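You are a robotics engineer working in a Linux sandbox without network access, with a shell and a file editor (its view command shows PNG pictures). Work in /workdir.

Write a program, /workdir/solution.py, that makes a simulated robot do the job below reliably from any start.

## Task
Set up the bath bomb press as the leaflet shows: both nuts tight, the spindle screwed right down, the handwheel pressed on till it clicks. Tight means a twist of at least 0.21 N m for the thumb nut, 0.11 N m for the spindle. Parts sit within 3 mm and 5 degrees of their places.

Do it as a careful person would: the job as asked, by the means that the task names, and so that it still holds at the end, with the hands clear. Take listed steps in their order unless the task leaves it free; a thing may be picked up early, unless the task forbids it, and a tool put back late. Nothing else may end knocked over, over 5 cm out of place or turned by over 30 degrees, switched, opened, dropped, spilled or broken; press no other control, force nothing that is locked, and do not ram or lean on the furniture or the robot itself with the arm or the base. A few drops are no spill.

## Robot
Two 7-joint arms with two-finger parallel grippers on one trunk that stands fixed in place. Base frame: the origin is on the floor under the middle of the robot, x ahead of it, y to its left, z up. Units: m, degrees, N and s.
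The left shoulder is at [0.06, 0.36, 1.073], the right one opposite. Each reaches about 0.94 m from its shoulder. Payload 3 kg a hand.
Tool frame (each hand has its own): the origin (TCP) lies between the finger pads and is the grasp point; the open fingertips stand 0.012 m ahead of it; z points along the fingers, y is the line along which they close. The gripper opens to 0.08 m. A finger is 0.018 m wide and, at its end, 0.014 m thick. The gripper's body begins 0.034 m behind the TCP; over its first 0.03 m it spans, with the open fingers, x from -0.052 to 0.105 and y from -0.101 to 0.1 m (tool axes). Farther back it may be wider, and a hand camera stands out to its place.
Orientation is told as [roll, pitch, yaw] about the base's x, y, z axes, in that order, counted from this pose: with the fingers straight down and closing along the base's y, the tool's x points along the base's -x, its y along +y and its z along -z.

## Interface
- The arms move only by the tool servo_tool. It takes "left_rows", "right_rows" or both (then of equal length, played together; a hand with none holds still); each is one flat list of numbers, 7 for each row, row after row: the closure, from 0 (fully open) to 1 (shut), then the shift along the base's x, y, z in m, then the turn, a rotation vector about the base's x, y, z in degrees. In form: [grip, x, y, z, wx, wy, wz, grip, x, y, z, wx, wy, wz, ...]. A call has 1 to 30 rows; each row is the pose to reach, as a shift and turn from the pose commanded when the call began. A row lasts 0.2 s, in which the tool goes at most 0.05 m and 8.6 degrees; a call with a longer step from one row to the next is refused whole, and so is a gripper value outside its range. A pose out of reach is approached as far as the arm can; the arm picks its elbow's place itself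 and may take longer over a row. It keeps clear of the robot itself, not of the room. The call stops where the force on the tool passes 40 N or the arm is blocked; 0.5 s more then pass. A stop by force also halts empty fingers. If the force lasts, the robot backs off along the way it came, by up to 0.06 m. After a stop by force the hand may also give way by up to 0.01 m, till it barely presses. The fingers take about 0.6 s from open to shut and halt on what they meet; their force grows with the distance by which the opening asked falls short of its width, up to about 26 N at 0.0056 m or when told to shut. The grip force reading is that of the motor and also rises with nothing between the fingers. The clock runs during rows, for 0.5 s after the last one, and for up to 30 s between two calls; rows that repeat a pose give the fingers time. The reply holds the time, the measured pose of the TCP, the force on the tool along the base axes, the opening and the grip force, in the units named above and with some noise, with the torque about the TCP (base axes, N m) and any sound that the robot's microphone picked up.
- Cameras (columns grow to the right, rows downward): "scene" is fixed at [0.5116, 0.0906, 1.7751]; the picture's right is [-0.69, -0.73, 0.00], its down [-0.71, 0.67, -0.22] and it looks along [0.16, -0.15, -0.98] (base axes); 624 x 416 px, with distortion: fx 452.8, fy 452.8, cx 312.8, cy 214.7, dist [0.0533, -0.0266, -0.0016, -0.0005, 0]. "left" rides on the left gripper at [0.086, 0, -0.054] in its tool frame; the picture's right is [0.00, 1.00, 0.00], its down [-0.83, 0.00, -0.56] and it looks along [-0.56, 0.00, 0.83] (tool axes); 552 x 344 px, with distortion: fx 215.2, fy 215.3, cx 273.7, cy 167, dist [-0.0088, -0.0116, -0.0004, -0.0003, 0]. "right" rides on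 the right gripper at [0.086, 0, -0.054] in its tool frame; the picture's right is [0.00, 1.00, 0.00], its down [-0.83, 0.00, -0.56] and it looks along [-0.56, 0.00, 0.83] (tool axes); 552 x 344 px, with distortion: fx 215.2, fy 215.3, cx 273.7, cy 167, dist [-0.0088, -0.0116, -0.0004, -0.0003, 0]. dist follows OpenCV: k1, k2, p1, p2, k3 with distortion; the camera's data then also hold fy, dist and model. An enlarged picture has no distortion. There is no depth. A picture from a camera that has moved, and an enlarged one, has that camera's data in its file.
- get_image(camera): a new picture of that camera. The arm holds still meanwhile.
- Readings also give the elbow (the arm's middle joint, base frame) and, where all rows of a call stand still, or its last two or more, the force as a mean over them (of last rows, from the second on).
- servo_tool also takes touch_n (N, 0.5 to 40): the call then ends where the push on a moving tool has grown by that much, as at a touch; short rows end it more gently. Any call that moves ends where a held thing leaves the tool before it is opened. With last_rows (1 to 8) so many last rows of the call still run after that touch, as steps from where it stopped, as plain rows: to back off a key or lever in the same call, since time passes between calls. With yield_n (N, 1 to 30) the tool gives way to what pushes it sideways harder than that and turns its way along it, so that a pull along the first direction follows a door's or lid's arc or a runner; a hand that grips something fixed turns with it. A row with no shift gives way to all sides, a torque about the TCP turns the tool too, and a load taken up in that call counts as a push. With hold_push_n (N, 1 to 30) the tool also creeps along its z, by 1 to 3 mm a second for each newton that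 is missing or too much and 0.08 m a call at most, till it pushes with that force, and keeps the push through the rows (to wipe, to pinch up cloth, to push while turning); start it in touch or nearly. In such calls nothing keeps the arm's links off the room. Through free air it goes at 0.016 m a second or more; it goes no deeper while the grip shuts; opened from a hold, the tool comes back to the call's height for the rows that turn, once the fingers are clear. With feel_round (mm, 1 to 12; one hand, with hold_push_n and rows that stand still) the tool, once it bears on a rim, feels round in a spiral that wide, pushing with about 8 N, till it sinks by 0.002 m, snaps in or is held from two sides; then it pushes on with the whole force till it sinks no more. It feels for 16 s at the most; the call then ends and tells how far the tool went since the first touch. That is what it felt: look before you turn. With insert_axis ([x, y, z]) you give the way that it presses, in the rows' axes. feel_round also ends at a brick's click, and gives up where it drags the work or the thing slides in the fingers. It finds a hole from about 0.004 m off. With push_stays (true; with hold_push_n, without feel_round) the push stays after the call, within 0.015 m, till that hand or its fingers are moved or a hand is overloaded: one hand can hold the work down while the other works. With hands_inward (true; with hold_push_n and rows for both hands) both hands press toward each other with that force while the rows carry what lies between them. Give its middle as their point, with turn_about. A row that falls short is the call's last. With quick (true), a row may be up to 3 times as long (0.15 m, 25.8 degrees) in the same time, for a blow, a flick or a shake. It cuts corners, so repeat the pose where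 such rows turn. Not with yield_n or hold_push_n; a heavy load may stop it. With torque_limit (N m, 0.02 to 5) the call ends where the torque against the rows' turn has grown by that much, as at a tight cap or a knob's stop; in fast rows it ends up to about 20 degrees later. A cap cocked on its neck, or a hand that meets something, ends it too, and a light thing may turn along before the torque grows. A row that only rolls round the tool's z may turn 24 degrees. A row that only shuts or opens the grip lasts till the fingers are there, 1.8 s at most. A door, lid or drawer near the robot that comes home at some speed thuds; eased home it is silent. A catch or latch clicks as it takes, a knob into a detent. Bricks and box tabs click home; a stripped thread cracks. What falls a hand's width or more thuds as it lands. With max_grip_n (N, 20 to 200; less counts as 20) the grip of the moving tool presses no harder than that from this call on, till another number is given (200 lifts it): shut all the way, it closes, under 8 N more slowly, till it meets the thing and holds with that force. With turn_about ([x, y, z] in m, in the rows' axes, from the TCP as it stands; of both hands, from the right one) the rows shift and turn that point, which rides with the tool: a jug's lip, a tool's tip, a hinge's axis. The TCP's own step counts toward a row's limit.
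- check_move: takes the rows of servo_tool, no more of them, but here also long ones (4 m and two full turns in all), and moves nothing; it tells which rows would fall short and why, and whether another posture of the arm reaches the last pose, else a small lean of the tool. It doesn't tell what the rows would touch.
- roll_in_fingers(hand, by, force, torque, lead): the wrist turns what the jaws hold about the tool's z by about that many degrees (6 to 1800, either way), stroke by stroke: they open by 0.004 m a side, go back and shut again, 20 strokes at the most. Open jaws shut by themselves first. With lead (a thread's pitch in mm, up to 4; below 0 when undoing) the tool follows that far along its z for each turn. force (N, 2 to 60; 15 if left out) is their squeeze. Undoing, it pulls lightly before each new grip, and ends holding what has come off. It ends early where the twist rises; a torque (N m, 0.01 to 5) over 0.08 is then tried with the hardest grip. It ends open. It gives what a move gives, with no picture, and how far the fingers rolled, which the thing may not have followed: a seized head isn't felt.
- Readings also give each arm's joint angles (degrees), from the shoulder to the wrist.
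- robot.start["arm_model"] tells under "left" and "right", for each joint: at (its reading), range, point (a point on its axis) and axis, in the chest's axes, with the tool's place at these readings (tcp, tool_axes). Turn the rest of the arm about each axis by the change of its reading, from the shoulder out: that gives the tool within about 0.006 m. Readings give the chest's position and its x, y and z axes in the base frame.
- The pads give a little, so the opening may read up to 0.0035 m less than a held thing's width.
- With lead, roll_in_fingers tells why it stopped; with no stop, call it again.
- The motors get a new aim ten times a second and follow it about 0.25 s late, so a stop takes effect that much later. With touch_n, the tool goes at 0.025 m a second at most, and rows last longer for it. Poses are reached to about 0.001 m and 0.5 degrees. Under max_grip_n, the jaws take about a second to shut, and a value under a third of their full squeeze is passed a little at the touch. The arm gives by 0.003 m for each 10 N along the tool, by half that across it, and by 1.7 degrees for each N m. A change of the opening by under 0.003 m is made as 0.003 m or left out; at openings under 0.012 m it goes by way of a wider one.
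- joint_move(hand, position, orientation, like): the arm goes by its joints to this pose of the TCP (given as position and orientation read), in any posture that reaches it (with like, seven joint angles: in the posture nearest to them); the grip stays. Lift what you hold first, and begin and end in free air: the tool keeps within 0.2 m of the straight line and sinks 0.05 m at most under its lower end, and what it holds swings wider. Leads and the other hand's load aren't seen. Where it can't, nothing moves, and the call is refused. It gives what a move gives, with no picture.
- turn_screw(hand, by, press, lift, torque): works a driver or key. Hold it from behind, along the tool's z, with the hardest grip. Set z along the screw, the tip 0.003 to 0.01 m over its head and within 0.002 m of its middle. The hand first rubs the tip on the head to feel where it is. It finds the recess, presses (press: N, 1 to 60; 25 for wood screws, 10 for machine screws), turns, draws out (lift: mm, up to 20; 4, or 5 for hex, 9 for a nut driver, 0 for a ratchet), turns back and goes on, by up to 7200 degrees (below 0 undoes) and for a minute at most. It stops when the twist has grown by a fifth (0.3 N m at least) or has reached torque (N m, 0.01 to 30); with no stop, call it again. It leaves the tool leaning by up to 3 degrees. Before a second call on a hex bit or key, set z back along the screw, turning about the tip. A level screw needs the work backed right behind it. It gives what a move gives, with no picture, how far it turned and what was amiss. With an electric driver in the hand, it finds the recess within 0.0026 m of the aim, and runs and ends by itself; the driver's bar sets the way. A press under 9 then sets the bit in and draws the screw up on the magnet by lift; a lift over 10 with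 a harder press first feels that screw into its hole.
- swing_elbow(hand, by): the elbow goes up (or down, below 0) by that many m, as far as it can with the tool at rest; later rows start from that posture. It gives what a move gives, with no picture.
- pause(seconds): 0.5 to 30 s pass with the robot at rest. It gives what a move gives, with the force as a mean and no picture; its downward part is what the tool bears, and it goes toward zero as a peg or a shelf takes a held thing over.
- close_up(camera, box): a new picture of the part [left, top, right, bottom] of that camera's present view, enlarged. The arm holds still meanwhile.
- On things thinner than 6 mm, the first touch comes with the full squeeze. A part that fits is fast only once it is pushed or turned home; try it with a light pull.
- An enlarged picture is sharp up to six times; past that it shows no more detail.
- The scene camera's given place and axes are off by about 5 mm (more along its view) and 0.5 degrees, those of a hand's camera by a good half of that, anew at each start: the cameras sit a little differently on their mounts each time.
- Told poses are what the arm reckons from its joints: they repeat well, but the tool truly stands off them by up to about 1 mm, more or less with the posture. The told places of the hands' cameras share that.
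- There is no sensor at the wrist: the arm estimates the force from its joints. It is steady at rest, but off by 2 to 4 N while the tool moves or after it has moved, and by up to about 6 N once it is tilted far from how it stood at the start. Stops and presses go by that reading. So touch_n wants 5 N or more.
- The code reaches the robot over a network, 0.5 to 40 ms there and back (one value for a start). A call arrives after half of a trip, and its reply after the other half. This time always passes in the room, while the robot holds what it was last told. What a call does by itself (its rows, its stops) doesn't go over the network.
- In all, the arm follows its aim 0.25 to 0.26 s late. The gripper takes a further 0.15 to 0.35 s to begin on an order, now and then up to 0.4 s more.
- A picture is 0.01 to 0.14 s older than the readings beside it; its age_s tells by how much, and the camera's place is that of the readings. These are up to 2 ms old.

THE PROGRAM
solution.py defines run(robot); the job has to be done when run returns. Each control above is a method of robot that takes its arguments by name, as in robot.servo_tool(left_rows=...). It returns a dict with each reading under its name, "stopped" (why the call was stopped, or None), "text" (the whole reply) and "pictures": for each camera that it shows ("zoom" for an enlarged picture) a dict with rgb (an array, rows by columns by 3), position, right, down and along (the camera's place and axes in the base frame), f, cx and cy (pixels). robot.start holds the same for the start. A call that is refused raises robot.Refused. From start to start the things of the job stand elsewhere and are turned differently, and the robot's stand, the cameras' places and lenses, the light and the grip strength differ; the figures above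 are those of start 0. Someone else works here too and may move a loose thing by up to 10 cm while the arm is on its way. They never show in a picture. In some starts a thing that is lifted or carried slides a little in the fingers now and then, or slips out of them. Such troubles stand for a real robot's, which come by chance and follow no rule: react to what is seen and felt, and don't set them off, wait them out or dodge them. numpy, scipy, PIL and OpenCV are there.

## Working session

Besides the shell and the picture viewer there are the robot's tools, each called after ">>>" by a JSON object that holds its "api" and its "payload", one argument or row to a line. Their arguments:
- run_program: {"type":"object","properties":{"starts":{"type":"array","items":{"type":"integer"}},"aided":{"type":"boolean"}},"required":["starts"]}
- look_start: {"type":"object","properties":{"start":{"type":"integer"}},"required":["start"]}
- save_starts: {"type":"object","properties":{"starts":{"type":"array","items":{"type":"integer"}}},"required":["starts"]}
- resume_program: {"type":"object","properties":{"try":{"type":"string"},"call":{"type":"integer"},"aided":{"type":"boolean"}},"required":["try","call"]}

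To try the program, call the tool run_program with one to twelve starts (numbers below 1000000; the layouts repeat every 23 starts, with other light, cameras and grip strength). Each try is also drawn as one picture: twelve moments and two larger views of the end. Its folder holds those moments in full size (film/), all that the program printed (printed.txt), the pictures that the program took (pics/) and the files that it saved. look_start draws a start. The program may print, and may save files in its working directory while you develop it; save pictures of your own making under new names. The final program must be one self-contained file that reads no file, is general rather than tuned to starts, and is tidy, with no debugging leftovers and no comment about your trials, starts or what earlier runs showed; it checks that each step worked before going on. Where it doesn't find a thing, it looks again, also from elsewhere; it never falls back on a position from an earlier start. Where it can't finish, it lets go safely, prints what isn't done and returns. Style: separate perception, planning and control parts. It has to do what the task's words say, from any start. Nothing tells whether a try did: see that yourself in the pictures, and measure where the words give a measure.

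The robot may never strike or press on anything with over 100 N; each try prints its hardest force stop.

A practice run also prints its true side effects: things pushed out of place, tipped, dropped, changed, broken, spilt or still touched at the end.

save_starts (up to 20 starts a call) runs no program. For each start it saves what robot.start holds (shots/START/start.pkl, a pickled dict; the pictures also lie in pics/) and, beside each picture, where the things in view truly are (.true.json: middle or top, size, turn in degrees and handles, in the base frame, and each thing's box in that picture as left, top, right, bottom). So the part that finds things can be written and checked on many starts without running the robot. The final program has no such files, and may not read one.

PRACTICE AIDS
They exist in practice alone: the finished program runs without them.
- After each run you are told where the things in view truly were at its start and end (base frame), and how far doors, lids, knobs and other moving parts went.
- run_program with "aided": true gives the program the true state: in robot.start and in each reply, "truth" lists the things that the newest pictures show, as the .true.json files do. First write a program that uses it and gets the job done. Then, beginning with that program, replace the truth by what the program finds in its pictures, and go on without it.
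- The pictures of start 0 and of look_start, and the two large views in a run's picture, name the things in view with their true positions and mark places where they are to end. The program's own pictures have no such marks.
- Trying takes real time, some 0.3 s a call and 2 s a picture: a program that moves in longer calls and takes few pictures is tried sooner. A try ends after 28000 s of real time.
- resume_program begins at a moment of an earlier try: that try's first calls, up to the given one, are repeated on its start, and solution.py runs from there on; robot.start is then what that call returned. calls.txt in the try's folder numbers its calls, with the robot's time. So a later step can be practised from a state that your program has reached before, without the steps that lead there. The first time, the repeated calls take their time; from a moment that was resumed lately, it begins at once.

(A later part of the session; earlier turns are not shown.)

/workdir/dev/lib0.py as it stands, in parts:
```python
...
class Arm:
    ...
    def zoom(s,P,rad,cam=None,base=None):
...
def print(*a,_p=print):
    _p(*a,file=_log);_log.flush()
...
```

```bash
cd /workdir && for f in runs/0[23]*/log.txt; do grep -v "in grown" $f | grep -A14 -E "plan spindle .* w(32|18|20|64)/" | grep -E "plan spindle|take|gauge|PRINT|find  spindle" | sed "s|^|${f:5:12} |" | cut -c1-200; done | head -70
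```

```text
025_start1/l   576/ 580 #357   plan spindle right cost 3.3 lean 21 w32/42 final False
025_start1/l   610/ 602 #365     take p [ 0.8506 -0.0788  0.774 ] lean 21.2 open 0.0304 bottom 24.9
025_start1/l   611/ 605 #367    gauge spindle [ 0.8664 -0.0742  0.8132] t90 ERR [1.4 0.8 0.2] t90 e0.83 c1.00 n87 slid [-1.5 -0.1  1.9] [ 0.  -0.7 -0.6] o68
025_start1/l   634/ 628 #380    find  spindle [ 0.6869 -0.1658  0.7646] t90 ERR [-0.1  0.2  0.6] t90 e0.72 c1.00 n245 o69
025_start1/l   634/ 628 #380   plan spindle right cost 2.3 lean 45 w28/38 final True
025_start1/l   649/ 639 #387     take p [ 0.6869 -0.1825  0.7682] lean 45.0 open 0.0272 bottom 24.4
025_start1/l   650/ 642 #389    gauge spindle [ 0.6864 -0.1669  0.8125] t90 ERR [ 0.4 -0.9 -0.5] t90 e0.81 c1.00 n117 slid [-1.7 -0.3  0.4] [-0.2  0.   0.2] o71
025_start1/l   659/ 654 #394    gauge spindle [0.6657 0.0234 0.9394] t0 ERR [-0.3  0.4  0.4] t0 e0.77 c1.00 n116 slid [-0.2 -0.1  0. ] [-0.   0.1  0. ] o72
028_start9/l   918/1089 #327   plan spindle right cost 1.3 lean 5 w64/74 final False
028_start9/l   937/1100 #333     take p [ 0.8128 -0.2278  0.7708] lean 4.8 open 0.0635 bottom 23.7
028_start9/l   939/1102 #335    gauge spindle [ 0.8118 -0.2283  0.8146] t90 ERR [-2.2  0.7  1.6] t90 e0.63 c1.00 n123 slid [ 1.9  0.4 -1.1] [ 0.5 -0.  -0.2] o67
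028_start9/l   958/1117 #347    find  spindle [ 0.6934 -0.2199  0.7643] t89 ERR [-0.6  0.1  0.3] t90 e0.66 c1.00 n241 o68
028_start9/l   958/1118 #347   plan spindle left cost 2.7 lean 52 w28/38 final True
028_start9/l   982/1130 #356     take p [ 0.6766 -0.22    0.7688] lean 51.3 open 0.0272 bottom 23.5
028_start9/l   984/1133 #358    gauge spindle [ 0.6921 -0.2196  0.8062] t79 ERR [-1.9  0.4 -6.8] t90 e0.67 c1.00 n117 slid [-6.9  0.   3.3] [-0.1 -9.7  0.1] o70
028_start9/l   995/1144 #363    gauge spindle [0.7181 0.0009 0.9384] t2 ERR [ 1.1 -6.1  0.4] t11 e0.66 c1.00 n124 slid [1.1 0.1 0.1] [ 0.4  2.5 -0.2] o71
029_start9/l   495/ 493 #300   plan spindle right cost 1.2 lean 0 w64/74 final False
029_start9/l   519/ 509 #306     take p [ 0.8007 -0.222   0.7671] lean 0.4 open 0.0635 bottom 23.7
029_start9/l   539/ 531 #317    find  spindle [ 0.6945 -0.2052  0.7638] t89 ERR [-0.5 -0.2 -0.2] t90 e0.68 c1.00 n245 o55
029_start9/l   539/ 532 #317   plan spindle left cost 2.6 lean 44 w28/38 final True
029_start9/l   562/ 548 #327     take p [ 0.6791 -0.204   0.7671] lean 44.5 open 0.0270 bottom 23.3
029_start9/l   568/ 556 #330 PRINT Trouble: the spindle slipped out of the fingers.
029_start9/l   602/ 583 #351    find  spindle [ 0.7298 -0.1716  0.7644] t90 ERR [-0.2  0.4  0.4] t90 e0.61 c1.00 n361 o58
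029_start9/l   611/ 591 #356    find  spindle [ 0.7296 -0.1718  0.7645] t90 ERR [-0.4  0.2  0.5] t90 e0.67 c1.00 n239 o59
030_start5/l   912/ 844 #515   plan spindle right cost 4.1 lean 28 w18/28 final False
030_start5/l   966/ 877 #525     take p [ 0.7165 -0.0498  0.7616] lean 27.2 open 0.0106 bottom 13.4
030_start5/l   973/ 887 #528 PRINT Trouble: the spindle slipped out of the fingers.
030_start5/l  1006/ 913 #549    find  spindle [ 0.7185 -0.3146  0.7624] t91 ERR [ 0.5 -1.6 -1.6] t90 e0.61 c1.00 n354 o76
030_start5/l  1016/ 920 #555    find  spindle [ 0.7183 -0.3138  0.7633] t90 ERR [ 0.3 -0.8 -0.7] t90 e0.67 c1.00 n253 o77
030_start5/l  1016/ 921 #555   plan spindle right cost 2.5 lean 45 w28/38 final True
030_start5/l  1033/ 932 #563     take p [ 0.7039 -0.3046  0.7677] lean 44.7 open 0.0272 bottom 23.2
030_start7/l   829/ 796 #483   plan spindle right cost 2.1 lean 0 w18/28 final False
030_start7/l   864/ 817 #492     take p [ 0.7211 -0.2056  0.7713] lean 0.4 open 0.0108 bottom 24.6
030_start7/l   883/ 834 #504    find  spindle [ 0.7464 -0.2434  0.7641] t91 ERR [-1.6 -1.4  0.1] t90 e0.69 c1.00 n241 o73
030_start7/l   883/ 847 #504   plan spindle right cost 0.3 lean 1 w28/38 final False
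030_start7/l   911/ 865 #512     take p [ 0.7569 -0.2484  0.7701] lean 0.5 open 0.0270 bottom 24.3
030_start7/l   928/ 881 #523    find  spindle [ 0.7448 -0.241   0.7636] t91 ERR [-1.2 -1.  -0.4] t90 e0.69 c1.00 n245 o75
030_start7/l   928/ 881 #523   plan spindle right cost 2.9 lean 31 w28/38 final True
030_start7/l   943/ 892 #531     take p [ 0.7558 -0.2514  0.7684] lean 29.9 open 0.0270 bottom 23.6
031_start3/l   754/ 678 #428   plan spindle right cost 7.4 lean 26 w20/25 final False
031_start3/l   788/ 699 #436     take p [ 0.9154 -0.3646  0.7624] lean 25.5 open 0.0104 bottom 14.6
031_start3/l   813/ 723 #450    find  spindle [ 0.7989 -0.4134  0.7629] t77 ERR [-0.1  0.6  0.9] t77 e0.74 c1.00 n236 o361
031_start3/l   813/ 724 #450   plan spindle right cost 2.7 lean 24 w28/38 final True
031_start3/l   834/ 738 #459     take p [ 0.7938 -0.4284  0.7733] lean 24.2 open 0.0268 bottom 15.4
031_start3/l   856/ 763 #471    gauge spindle [ 0.7166 -0.0687  0.9393] t2 ERR [-0.4  0.3  0.3] t0 e0.77 c1.00 n238 slid [-0.5 -0.1  0.1] [-0.2  1.7  0.2] o369
035_start9/l   872/1248 #326   plan spindle right cost 1.2 lean 1 w64/74 final False
035_start9/l   889/1261 #331     take p [ 0.7999 -0.2226  0.7674] lean 1.0 open 0.0635 bottom 23.6
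035_start9/l   910/1287 #343    find  spindle [ 0.695  -0.1961  0.7647] t90 ERR [-1.  -0.1  0.7] t90 e0.72 c1.00 n242 o257
035_start9/l   910/1287 #343   plan spindle left cost 2.4 lean 45 w28/38 final True
035_start9/l   934/1305 #353     take p [ 0.679  -0.1955  0.7685] lean 44.8 open 0.0272 bottom 24.6
035_start9/l   956/1334 #364    gauge spindle [ 0.7186 -0.0014  0.9391] t1 ERR [-0.4 -0.4  1.1] t0 e0.74 c1.00 n226 slid [-0.3 -0.1  1. ] [-0.2  0.8  0.2] o265
036_start3/l  1244/1482 #452   plan spindle right cost 8.3 lean 33 w20/30 final False
036_start3/l  1278/1503 #460     take p [ 0.9205 -0.3582  0.7621] lean 32.4 open 0.0104 bottom 14.5
036_start3/l  1313/1541 #477    find  spindle [ 0.7808 -0.3934  0.7629] t76 ERR [-0.2  0.6 -0.1] t76 e0.77 c1.00 n241 o450
036_start3/l  1313/1542 #477   plan spindle right cost 3.4 lean 16 w28/38 final True
036_start3/l  1326/1551 #484     take p [ 0.7851 -0.3817  0.7721] lean 16.5 open 0.0270 bottom 15.3
036_start3/l  1347/1577 #494    gauge spindle [ 0.7187 -0.0672  0.9386] t1 ERR [ 0.7 -0.2  0.6] t0 e0.77 c1.00 n236 slid [0.5 0.2 0.1] [-0.1  1.7  0.2] o458
```

```bash
cd /workdir && sed -n '/^def gauge/,/^def [a-f,h-z]/p' src/p3_perception.py; grep -v "in grown" runs/039_start15/log.txt | sed -n '/DONE 6/,$p' | cut -c1-180 | head -50; cat runs/038_start15/printed.txt
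```

```text
def gauge(held, views, known):
    """The held part's pose in the frame of the first view's tool, after any slide; None if it isn't seen."""
    views, tool, shape = [view.without([]) for view in views], views[0].tool, held.shape
    x, z, pitch, skew = grid(*[np.arange(-12, 13, 3) * MM] * 2, np.arange(-30, 31, 7.5),
                             np.arange(-24, 25, 12) if shape is SPINDLE else [0]).T
    slides = tool @ shift(np.outer(x, X) + np.outer(z, Z)) @ about(Z, skew) @ about(Y, pitch) @ held.pose
    poses = [tool @ held.pose, *distinct(shape, slides, agreement(shape, slides, views, 2 * MM), 3)]
    found = best_fit(shape, poses, views, known, 5 * MM, HELD, tool)
    return found and relative(tool, found.pose)


def find_fixtures(boards, views):
  518/ 393 #301 DONE 6
  526/ 399 #307    find  spindle [ 0.8377 -0.2618  0.7637] t90 ERR [-0.3  0.2 -0.3] t90 e0.71 c1.00 n236 o282
  526/ 406 #307   plan spindle right cost 0.9 lean 5 w11/21 final False
  538/ 411 #311    refine in pick spindle [ 0.8379 -0.2618  0.7637] t90 ERR [-0.1  0.2 -0.3] t90 by [0.3 0.1 0. ] e0.68 c1.00 n111 o283 
  543/ 414 #313     take p [ 0.8298 -0.276   0.769 ] lean 5.1 open 0.0106 bottom 23.6
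  551/ 421 #317      . servo_tool {'touch_n': 7} stopped in row 10 (right hand): force changed by as much as was asked; cp now lies on the row's line, as far along as the tool got
  551/ 421 #317     creep touched True p [ 0.6748 -0.2757  0.7695] lean 2.2 open 0.0104 bottom 24.1 short [-0.9  0.  -4.6]
  563/ 428 #325    find  spindle [ 0.6845 -0.265   0.7629] t89 ERR [-0.5  0.  -1.1] t90 e0.68 c1.00 n243 o295
  563/ 429 #325   plan spindle right cost 2.6 lean 29 w28/38 final True
  572/ 433 #329    refine in pick spindle [ 0.6846 -0.2649  0.763 ] t90 ERR [-0.4  0.1 -1. ] t90 by [0.1 0.1 0.1] e0.45 c1.00 n119 o296 
  577/ 436 #331     take p [ 0.6952 -0.254   0.7682] lean 29.9 open 0.0268 bottom 22.8
  584/ 443 #333   ELBOW [0.3409, -0.4279, 1.2258] [0.6795, -0.0419, 0.9686] [-27.4, 53.3, 56.9, 92.0, 17.8, 56.4, -98.5]
  587/ 446 #335   JM [30.9, 28.615946419211962, 0, 92.6, 18.8, 54.1, -103.0] [-1.0, 39.2, 21.0, 89.4, 52.0, 67.6, -119.2]
  588/ 447 #337    refine in measure_grip crossbar [ 0.6776 -0.0242  0.8822] t2 ERR [ 0.6  1.8 -0.8] t0 by [0.4 1.  0.1] e0.34 c1.00 n128 o297 
  588/ 447 #337 PRINT Trouble: the press is not where it was.
  601/ 458 #343      . servo_tool {'touch_n': 7} stopped in row 10 (right hand): force changed by as much as was asked; cp now lies on the row's line, as far along as the tool got
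  601/ 458 #343     creep touched True p [ 0.702  -0.3447  0.768 ] lean 29.9 open 0.0268 bottom 22.6 short [-0.5  0.1 -3.3]
  617/ 468 #352    refit True stand [ 0.6763 -0.0265  0.822 ] t0 ERR [-0.7 -0.5 -0. ] t0 e0.71 c0.80 n448 o313
  617/ 468 #352   find_stand fitted 6
  627/ 475 #357    find  spindle [ 0.6865 -0.3437  0.7624] t89 ERR [-0.5  0.3 -1.6] t90 e0.65 c1.00 n222 o325
  627/ 475 #357   plan spindle right cost 2.6 lean 29 w28/38 final True
  634/ 479 #361    refine in pick spindle [ 0.6866 -0.3437  0.7623] t89 ERR [-0.4  0.3 -1.7] t90 by [ 0.1 -0.1 -0.1] e0.39 c1.00 n118 o326 
  634/ 479 #361 PRINT Trouble: the spindle has been moved.
  637/ 480 #362 PRINT Not done: spindle screwed down, handwheel pressed on.
Trouble: the plunger has been moved.
Trouble: there is no way to take the spindle.
Trouble: there is no way to take the spindle.
Trouble: there is no way to take the spindle.
Trouble: there is no way to take the spindle.
The press is set up.
```

```bash
cd /workdir && ls runs/038_start15/pics | wc -l; ls runs/038_start15/film; grep -n -E "roll_in|pause" runs/038_start15/calls.txt | cut -c1-120 | head -40; head -3 runs/038_start15/calls.txt | cut -c1-200; ls runs/038_start15/pics | tail -5
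```

```text
336
00_0s.png
01_43s.png
02_87s.png
03_168s.png
04_236s.png
05_330s.png
06_497s.png
07_814s.png
08_1077s.png
09_1341s.png
10_1601s.png
11_1783s.png
153:153 267.8 s pause
155:155 270.5 s pause
261:261 497.0 s roll_in_fingers
266:266 551.6 s roll_in_fingers
271:271 606.2 s roll_in_fingers
276:276 621.6 s roll_in_fingers
327:327 758.1 s roll_in_fingers
332:332 814.4 s roll_in_fingers
337:337 870.9 s roll_in_fingers
340:340 887.0 s roll_in_fingers
345:345 905.1 s roll_in_fingers
466:466 1166.2 s pause
467:467 1167.7 s pause
483:483 1208.4 s pause
484:484 1210.0 s pause
499:499 1237.6 s pause
500:500 1239.1 s pause
515:515 1266.4 s pause
516:516 1267.9 s pause
595:595 1472.1 s roll_in_fingers
602:602 1532.2 s roll_in_fingers
609:609 1601.3 s roll_in_fingers
615:615 1626.6 s roll_in_fingers
1 1.2 s servo_tool
2 2.0 s joint_move
3 3.1 s servo_tool
752_zoom.png
754_zoom.json
754_zoom.png
757_zoom.json
757_zoom.png
```

```bash
cd /workdir && cat > /tmp/seq.py <<'E'
import sys,glob,numpy as np,cv2
run,a,b=sys.argv[1],int(sys.argv[2]),int(sys.argv[3]); step=int(sys.argv[4]) if len(sys.argv)>4 else 1
calls=[l.split() for l in open(f'/workdir/runs/{run}/calls.txt')]
cu=[int(c[0]) for c in calls if c[-1]=='close_up']
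fs=sorted(glob.glob(f'/workdir/runs/{run}/pics/*zoom.png'),key=lambda f:int(f.split('/')[-1].split('_')[0]))
ims=[]
for c,f in [x for x in zip(cu,fs) if a<=x[0]<=b][::step]:
    im=cv2.resize(cv2.imread(f),(320,200)); cv2.putText(im,str(c),(4,18),0,0.6,(0,0,255),2); ims.append(im)
while len(ims)%6: ims.append(ims[0]*0)
cv2.imwrite('/tmp/m.png',np.vstack([np.hstack(ims[k:k+6]) for k in range(0,len(ims),6)])); print(len(cu),len(fs),len(ims))
E
python3 /tmp/seq.py 038_start15 346 500
```

```text
165 165 48
```

View /tmp/m.png

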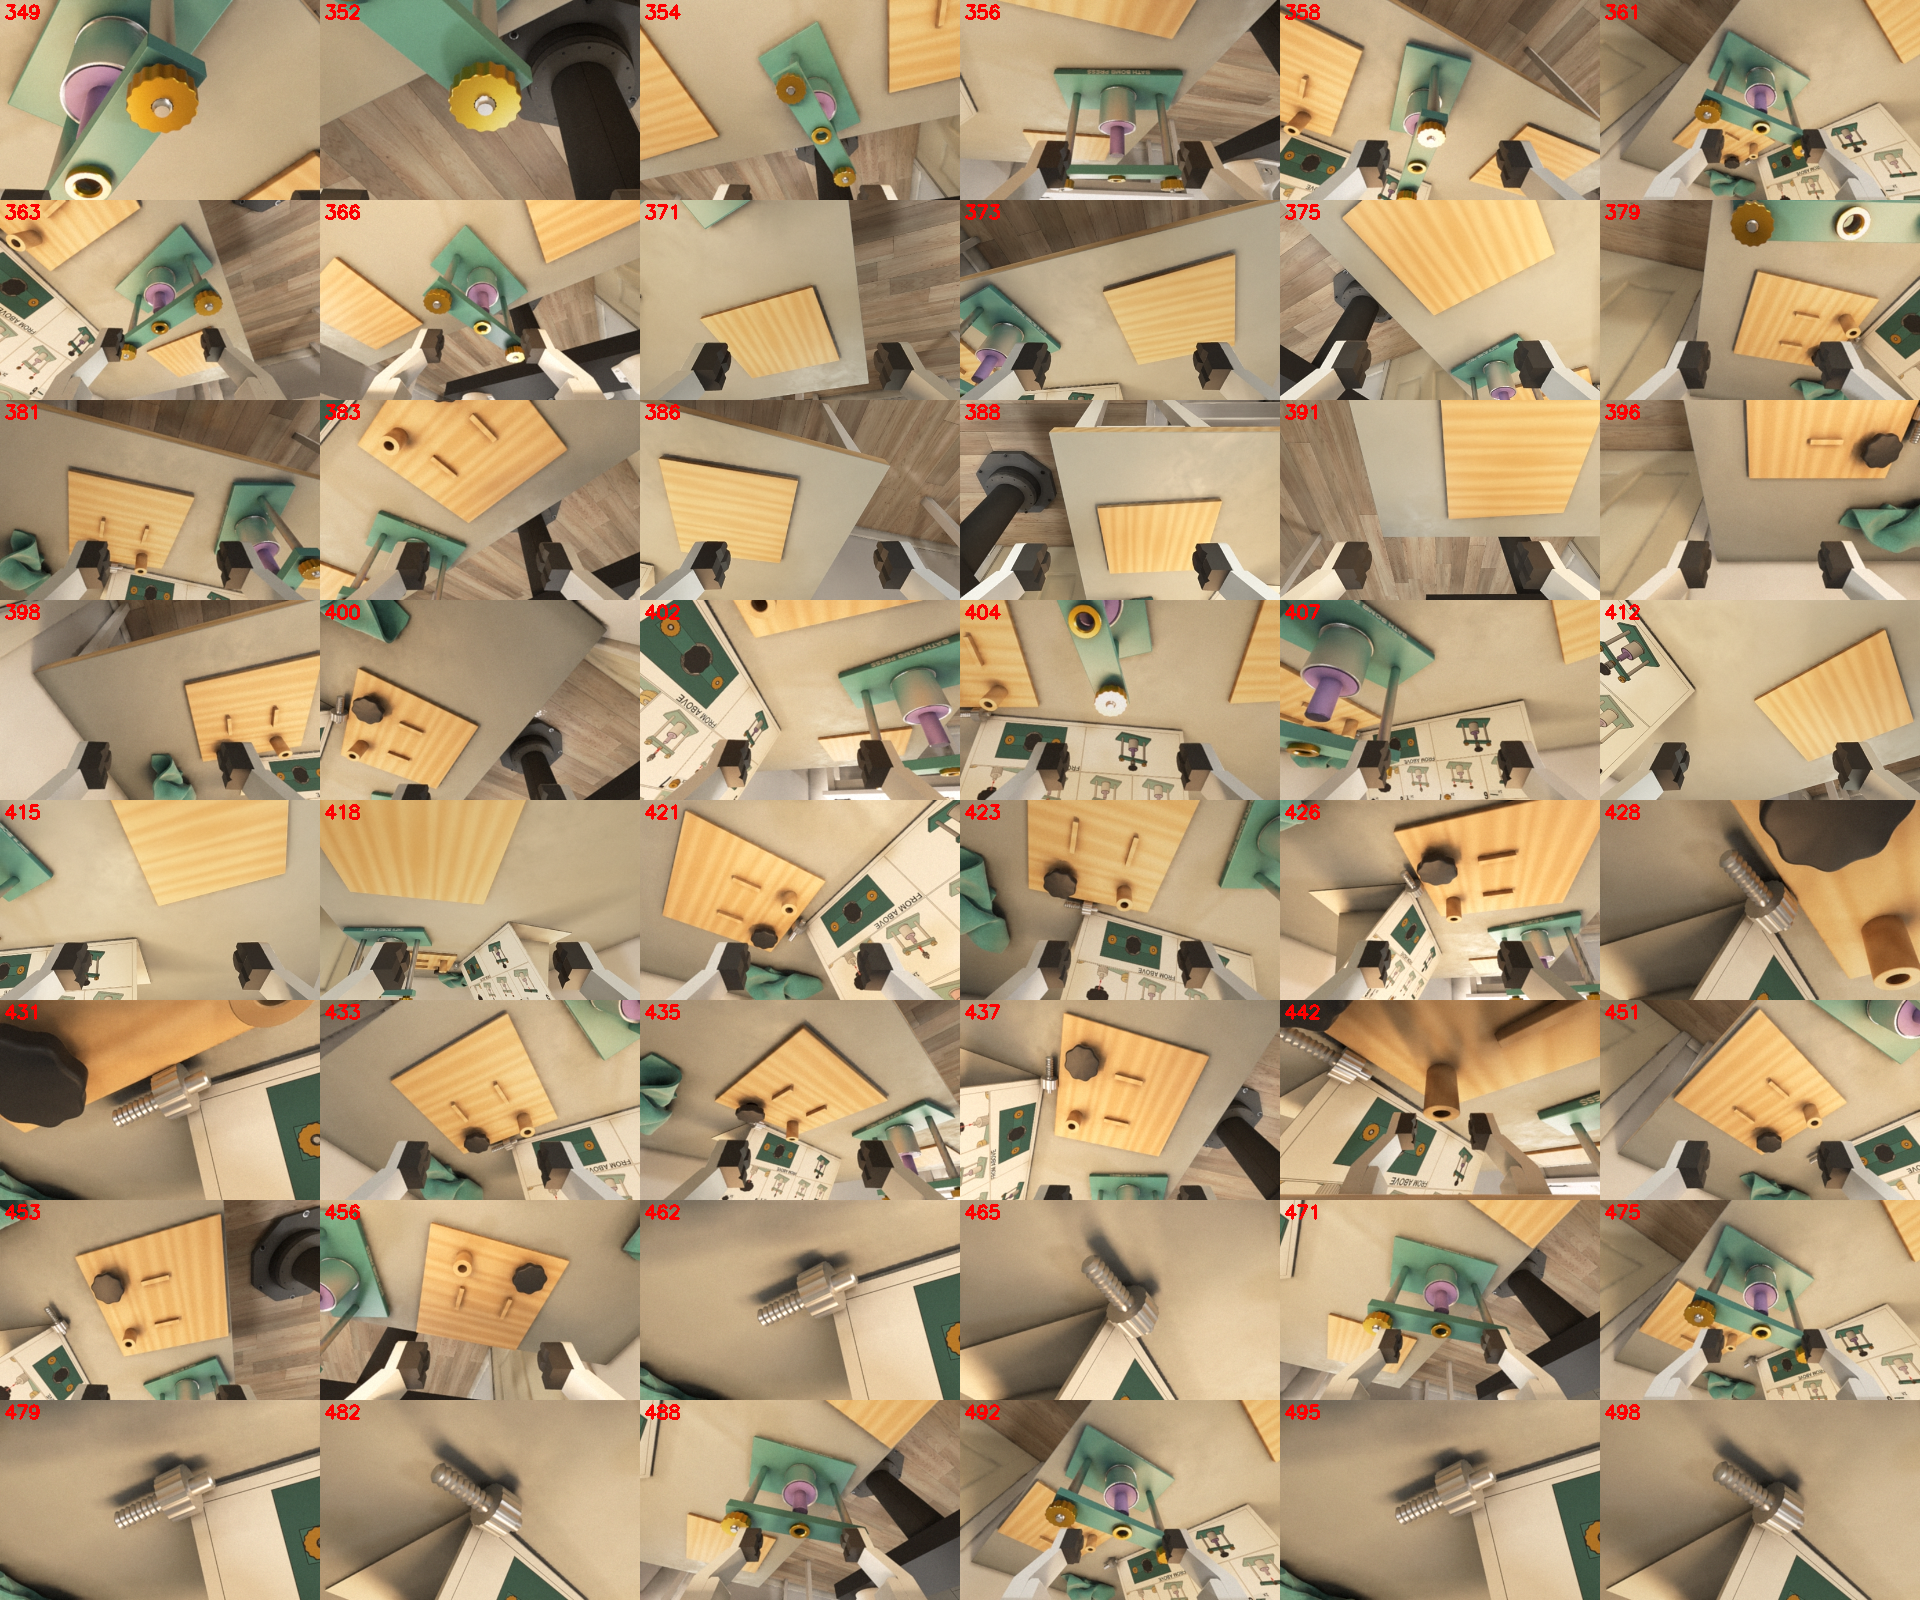

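```bash
cd /workdir && cat /tmp/crop.py; python3 /tmp/crop.py 038_start15 0.87 -0.27 0.76
```

```text
import sys,glob,json,numpy as np,cv2
from PIL import Image
run=sys.argv[1]; p=np.array([float(x) for x in sys.argv[2:5]]); ims=[]
for f in sorted(glob.glob('/workdir/runs/%s/pics/*zoom.json'%run)):
    j=json.load(open(f)); d=p-np.array(j['position']); z=d@j['along']
    if z<0.05: continue
    u=j['f']*(d@j['right'])/z+j['cx']; v=j['f']*(d@j['down'])/z+j['cy']
    im=np.array(Image.open(f[:-4]+'png').convert('RGB'))
    if not(5<u<im.shape[1]-5 and 5<v<im.shape[0]-5): continue
    r=j['f']*0.07/z; M=np.array([[80/r,0,80-u*80/r],[0,80/r,80-v*80/r]])
    c=cv2.warpAffine(im,M,(160,160)); cv2.circle(c,(80,80),2,(255,0,0),-1); cv2.putText(c,f.split('/')[-1][:3],(2,14),0,0.5,(255,0,0),1); ims.append(c)
print(len(ims))
while len(ims)%10: ims.append(ims[0]*0)
Image.fromarray(np.vstack([np.hstack(ims[k:k+10]) for k in range(0,len(ims),10)])).save('/tmp/m.png')
71
```

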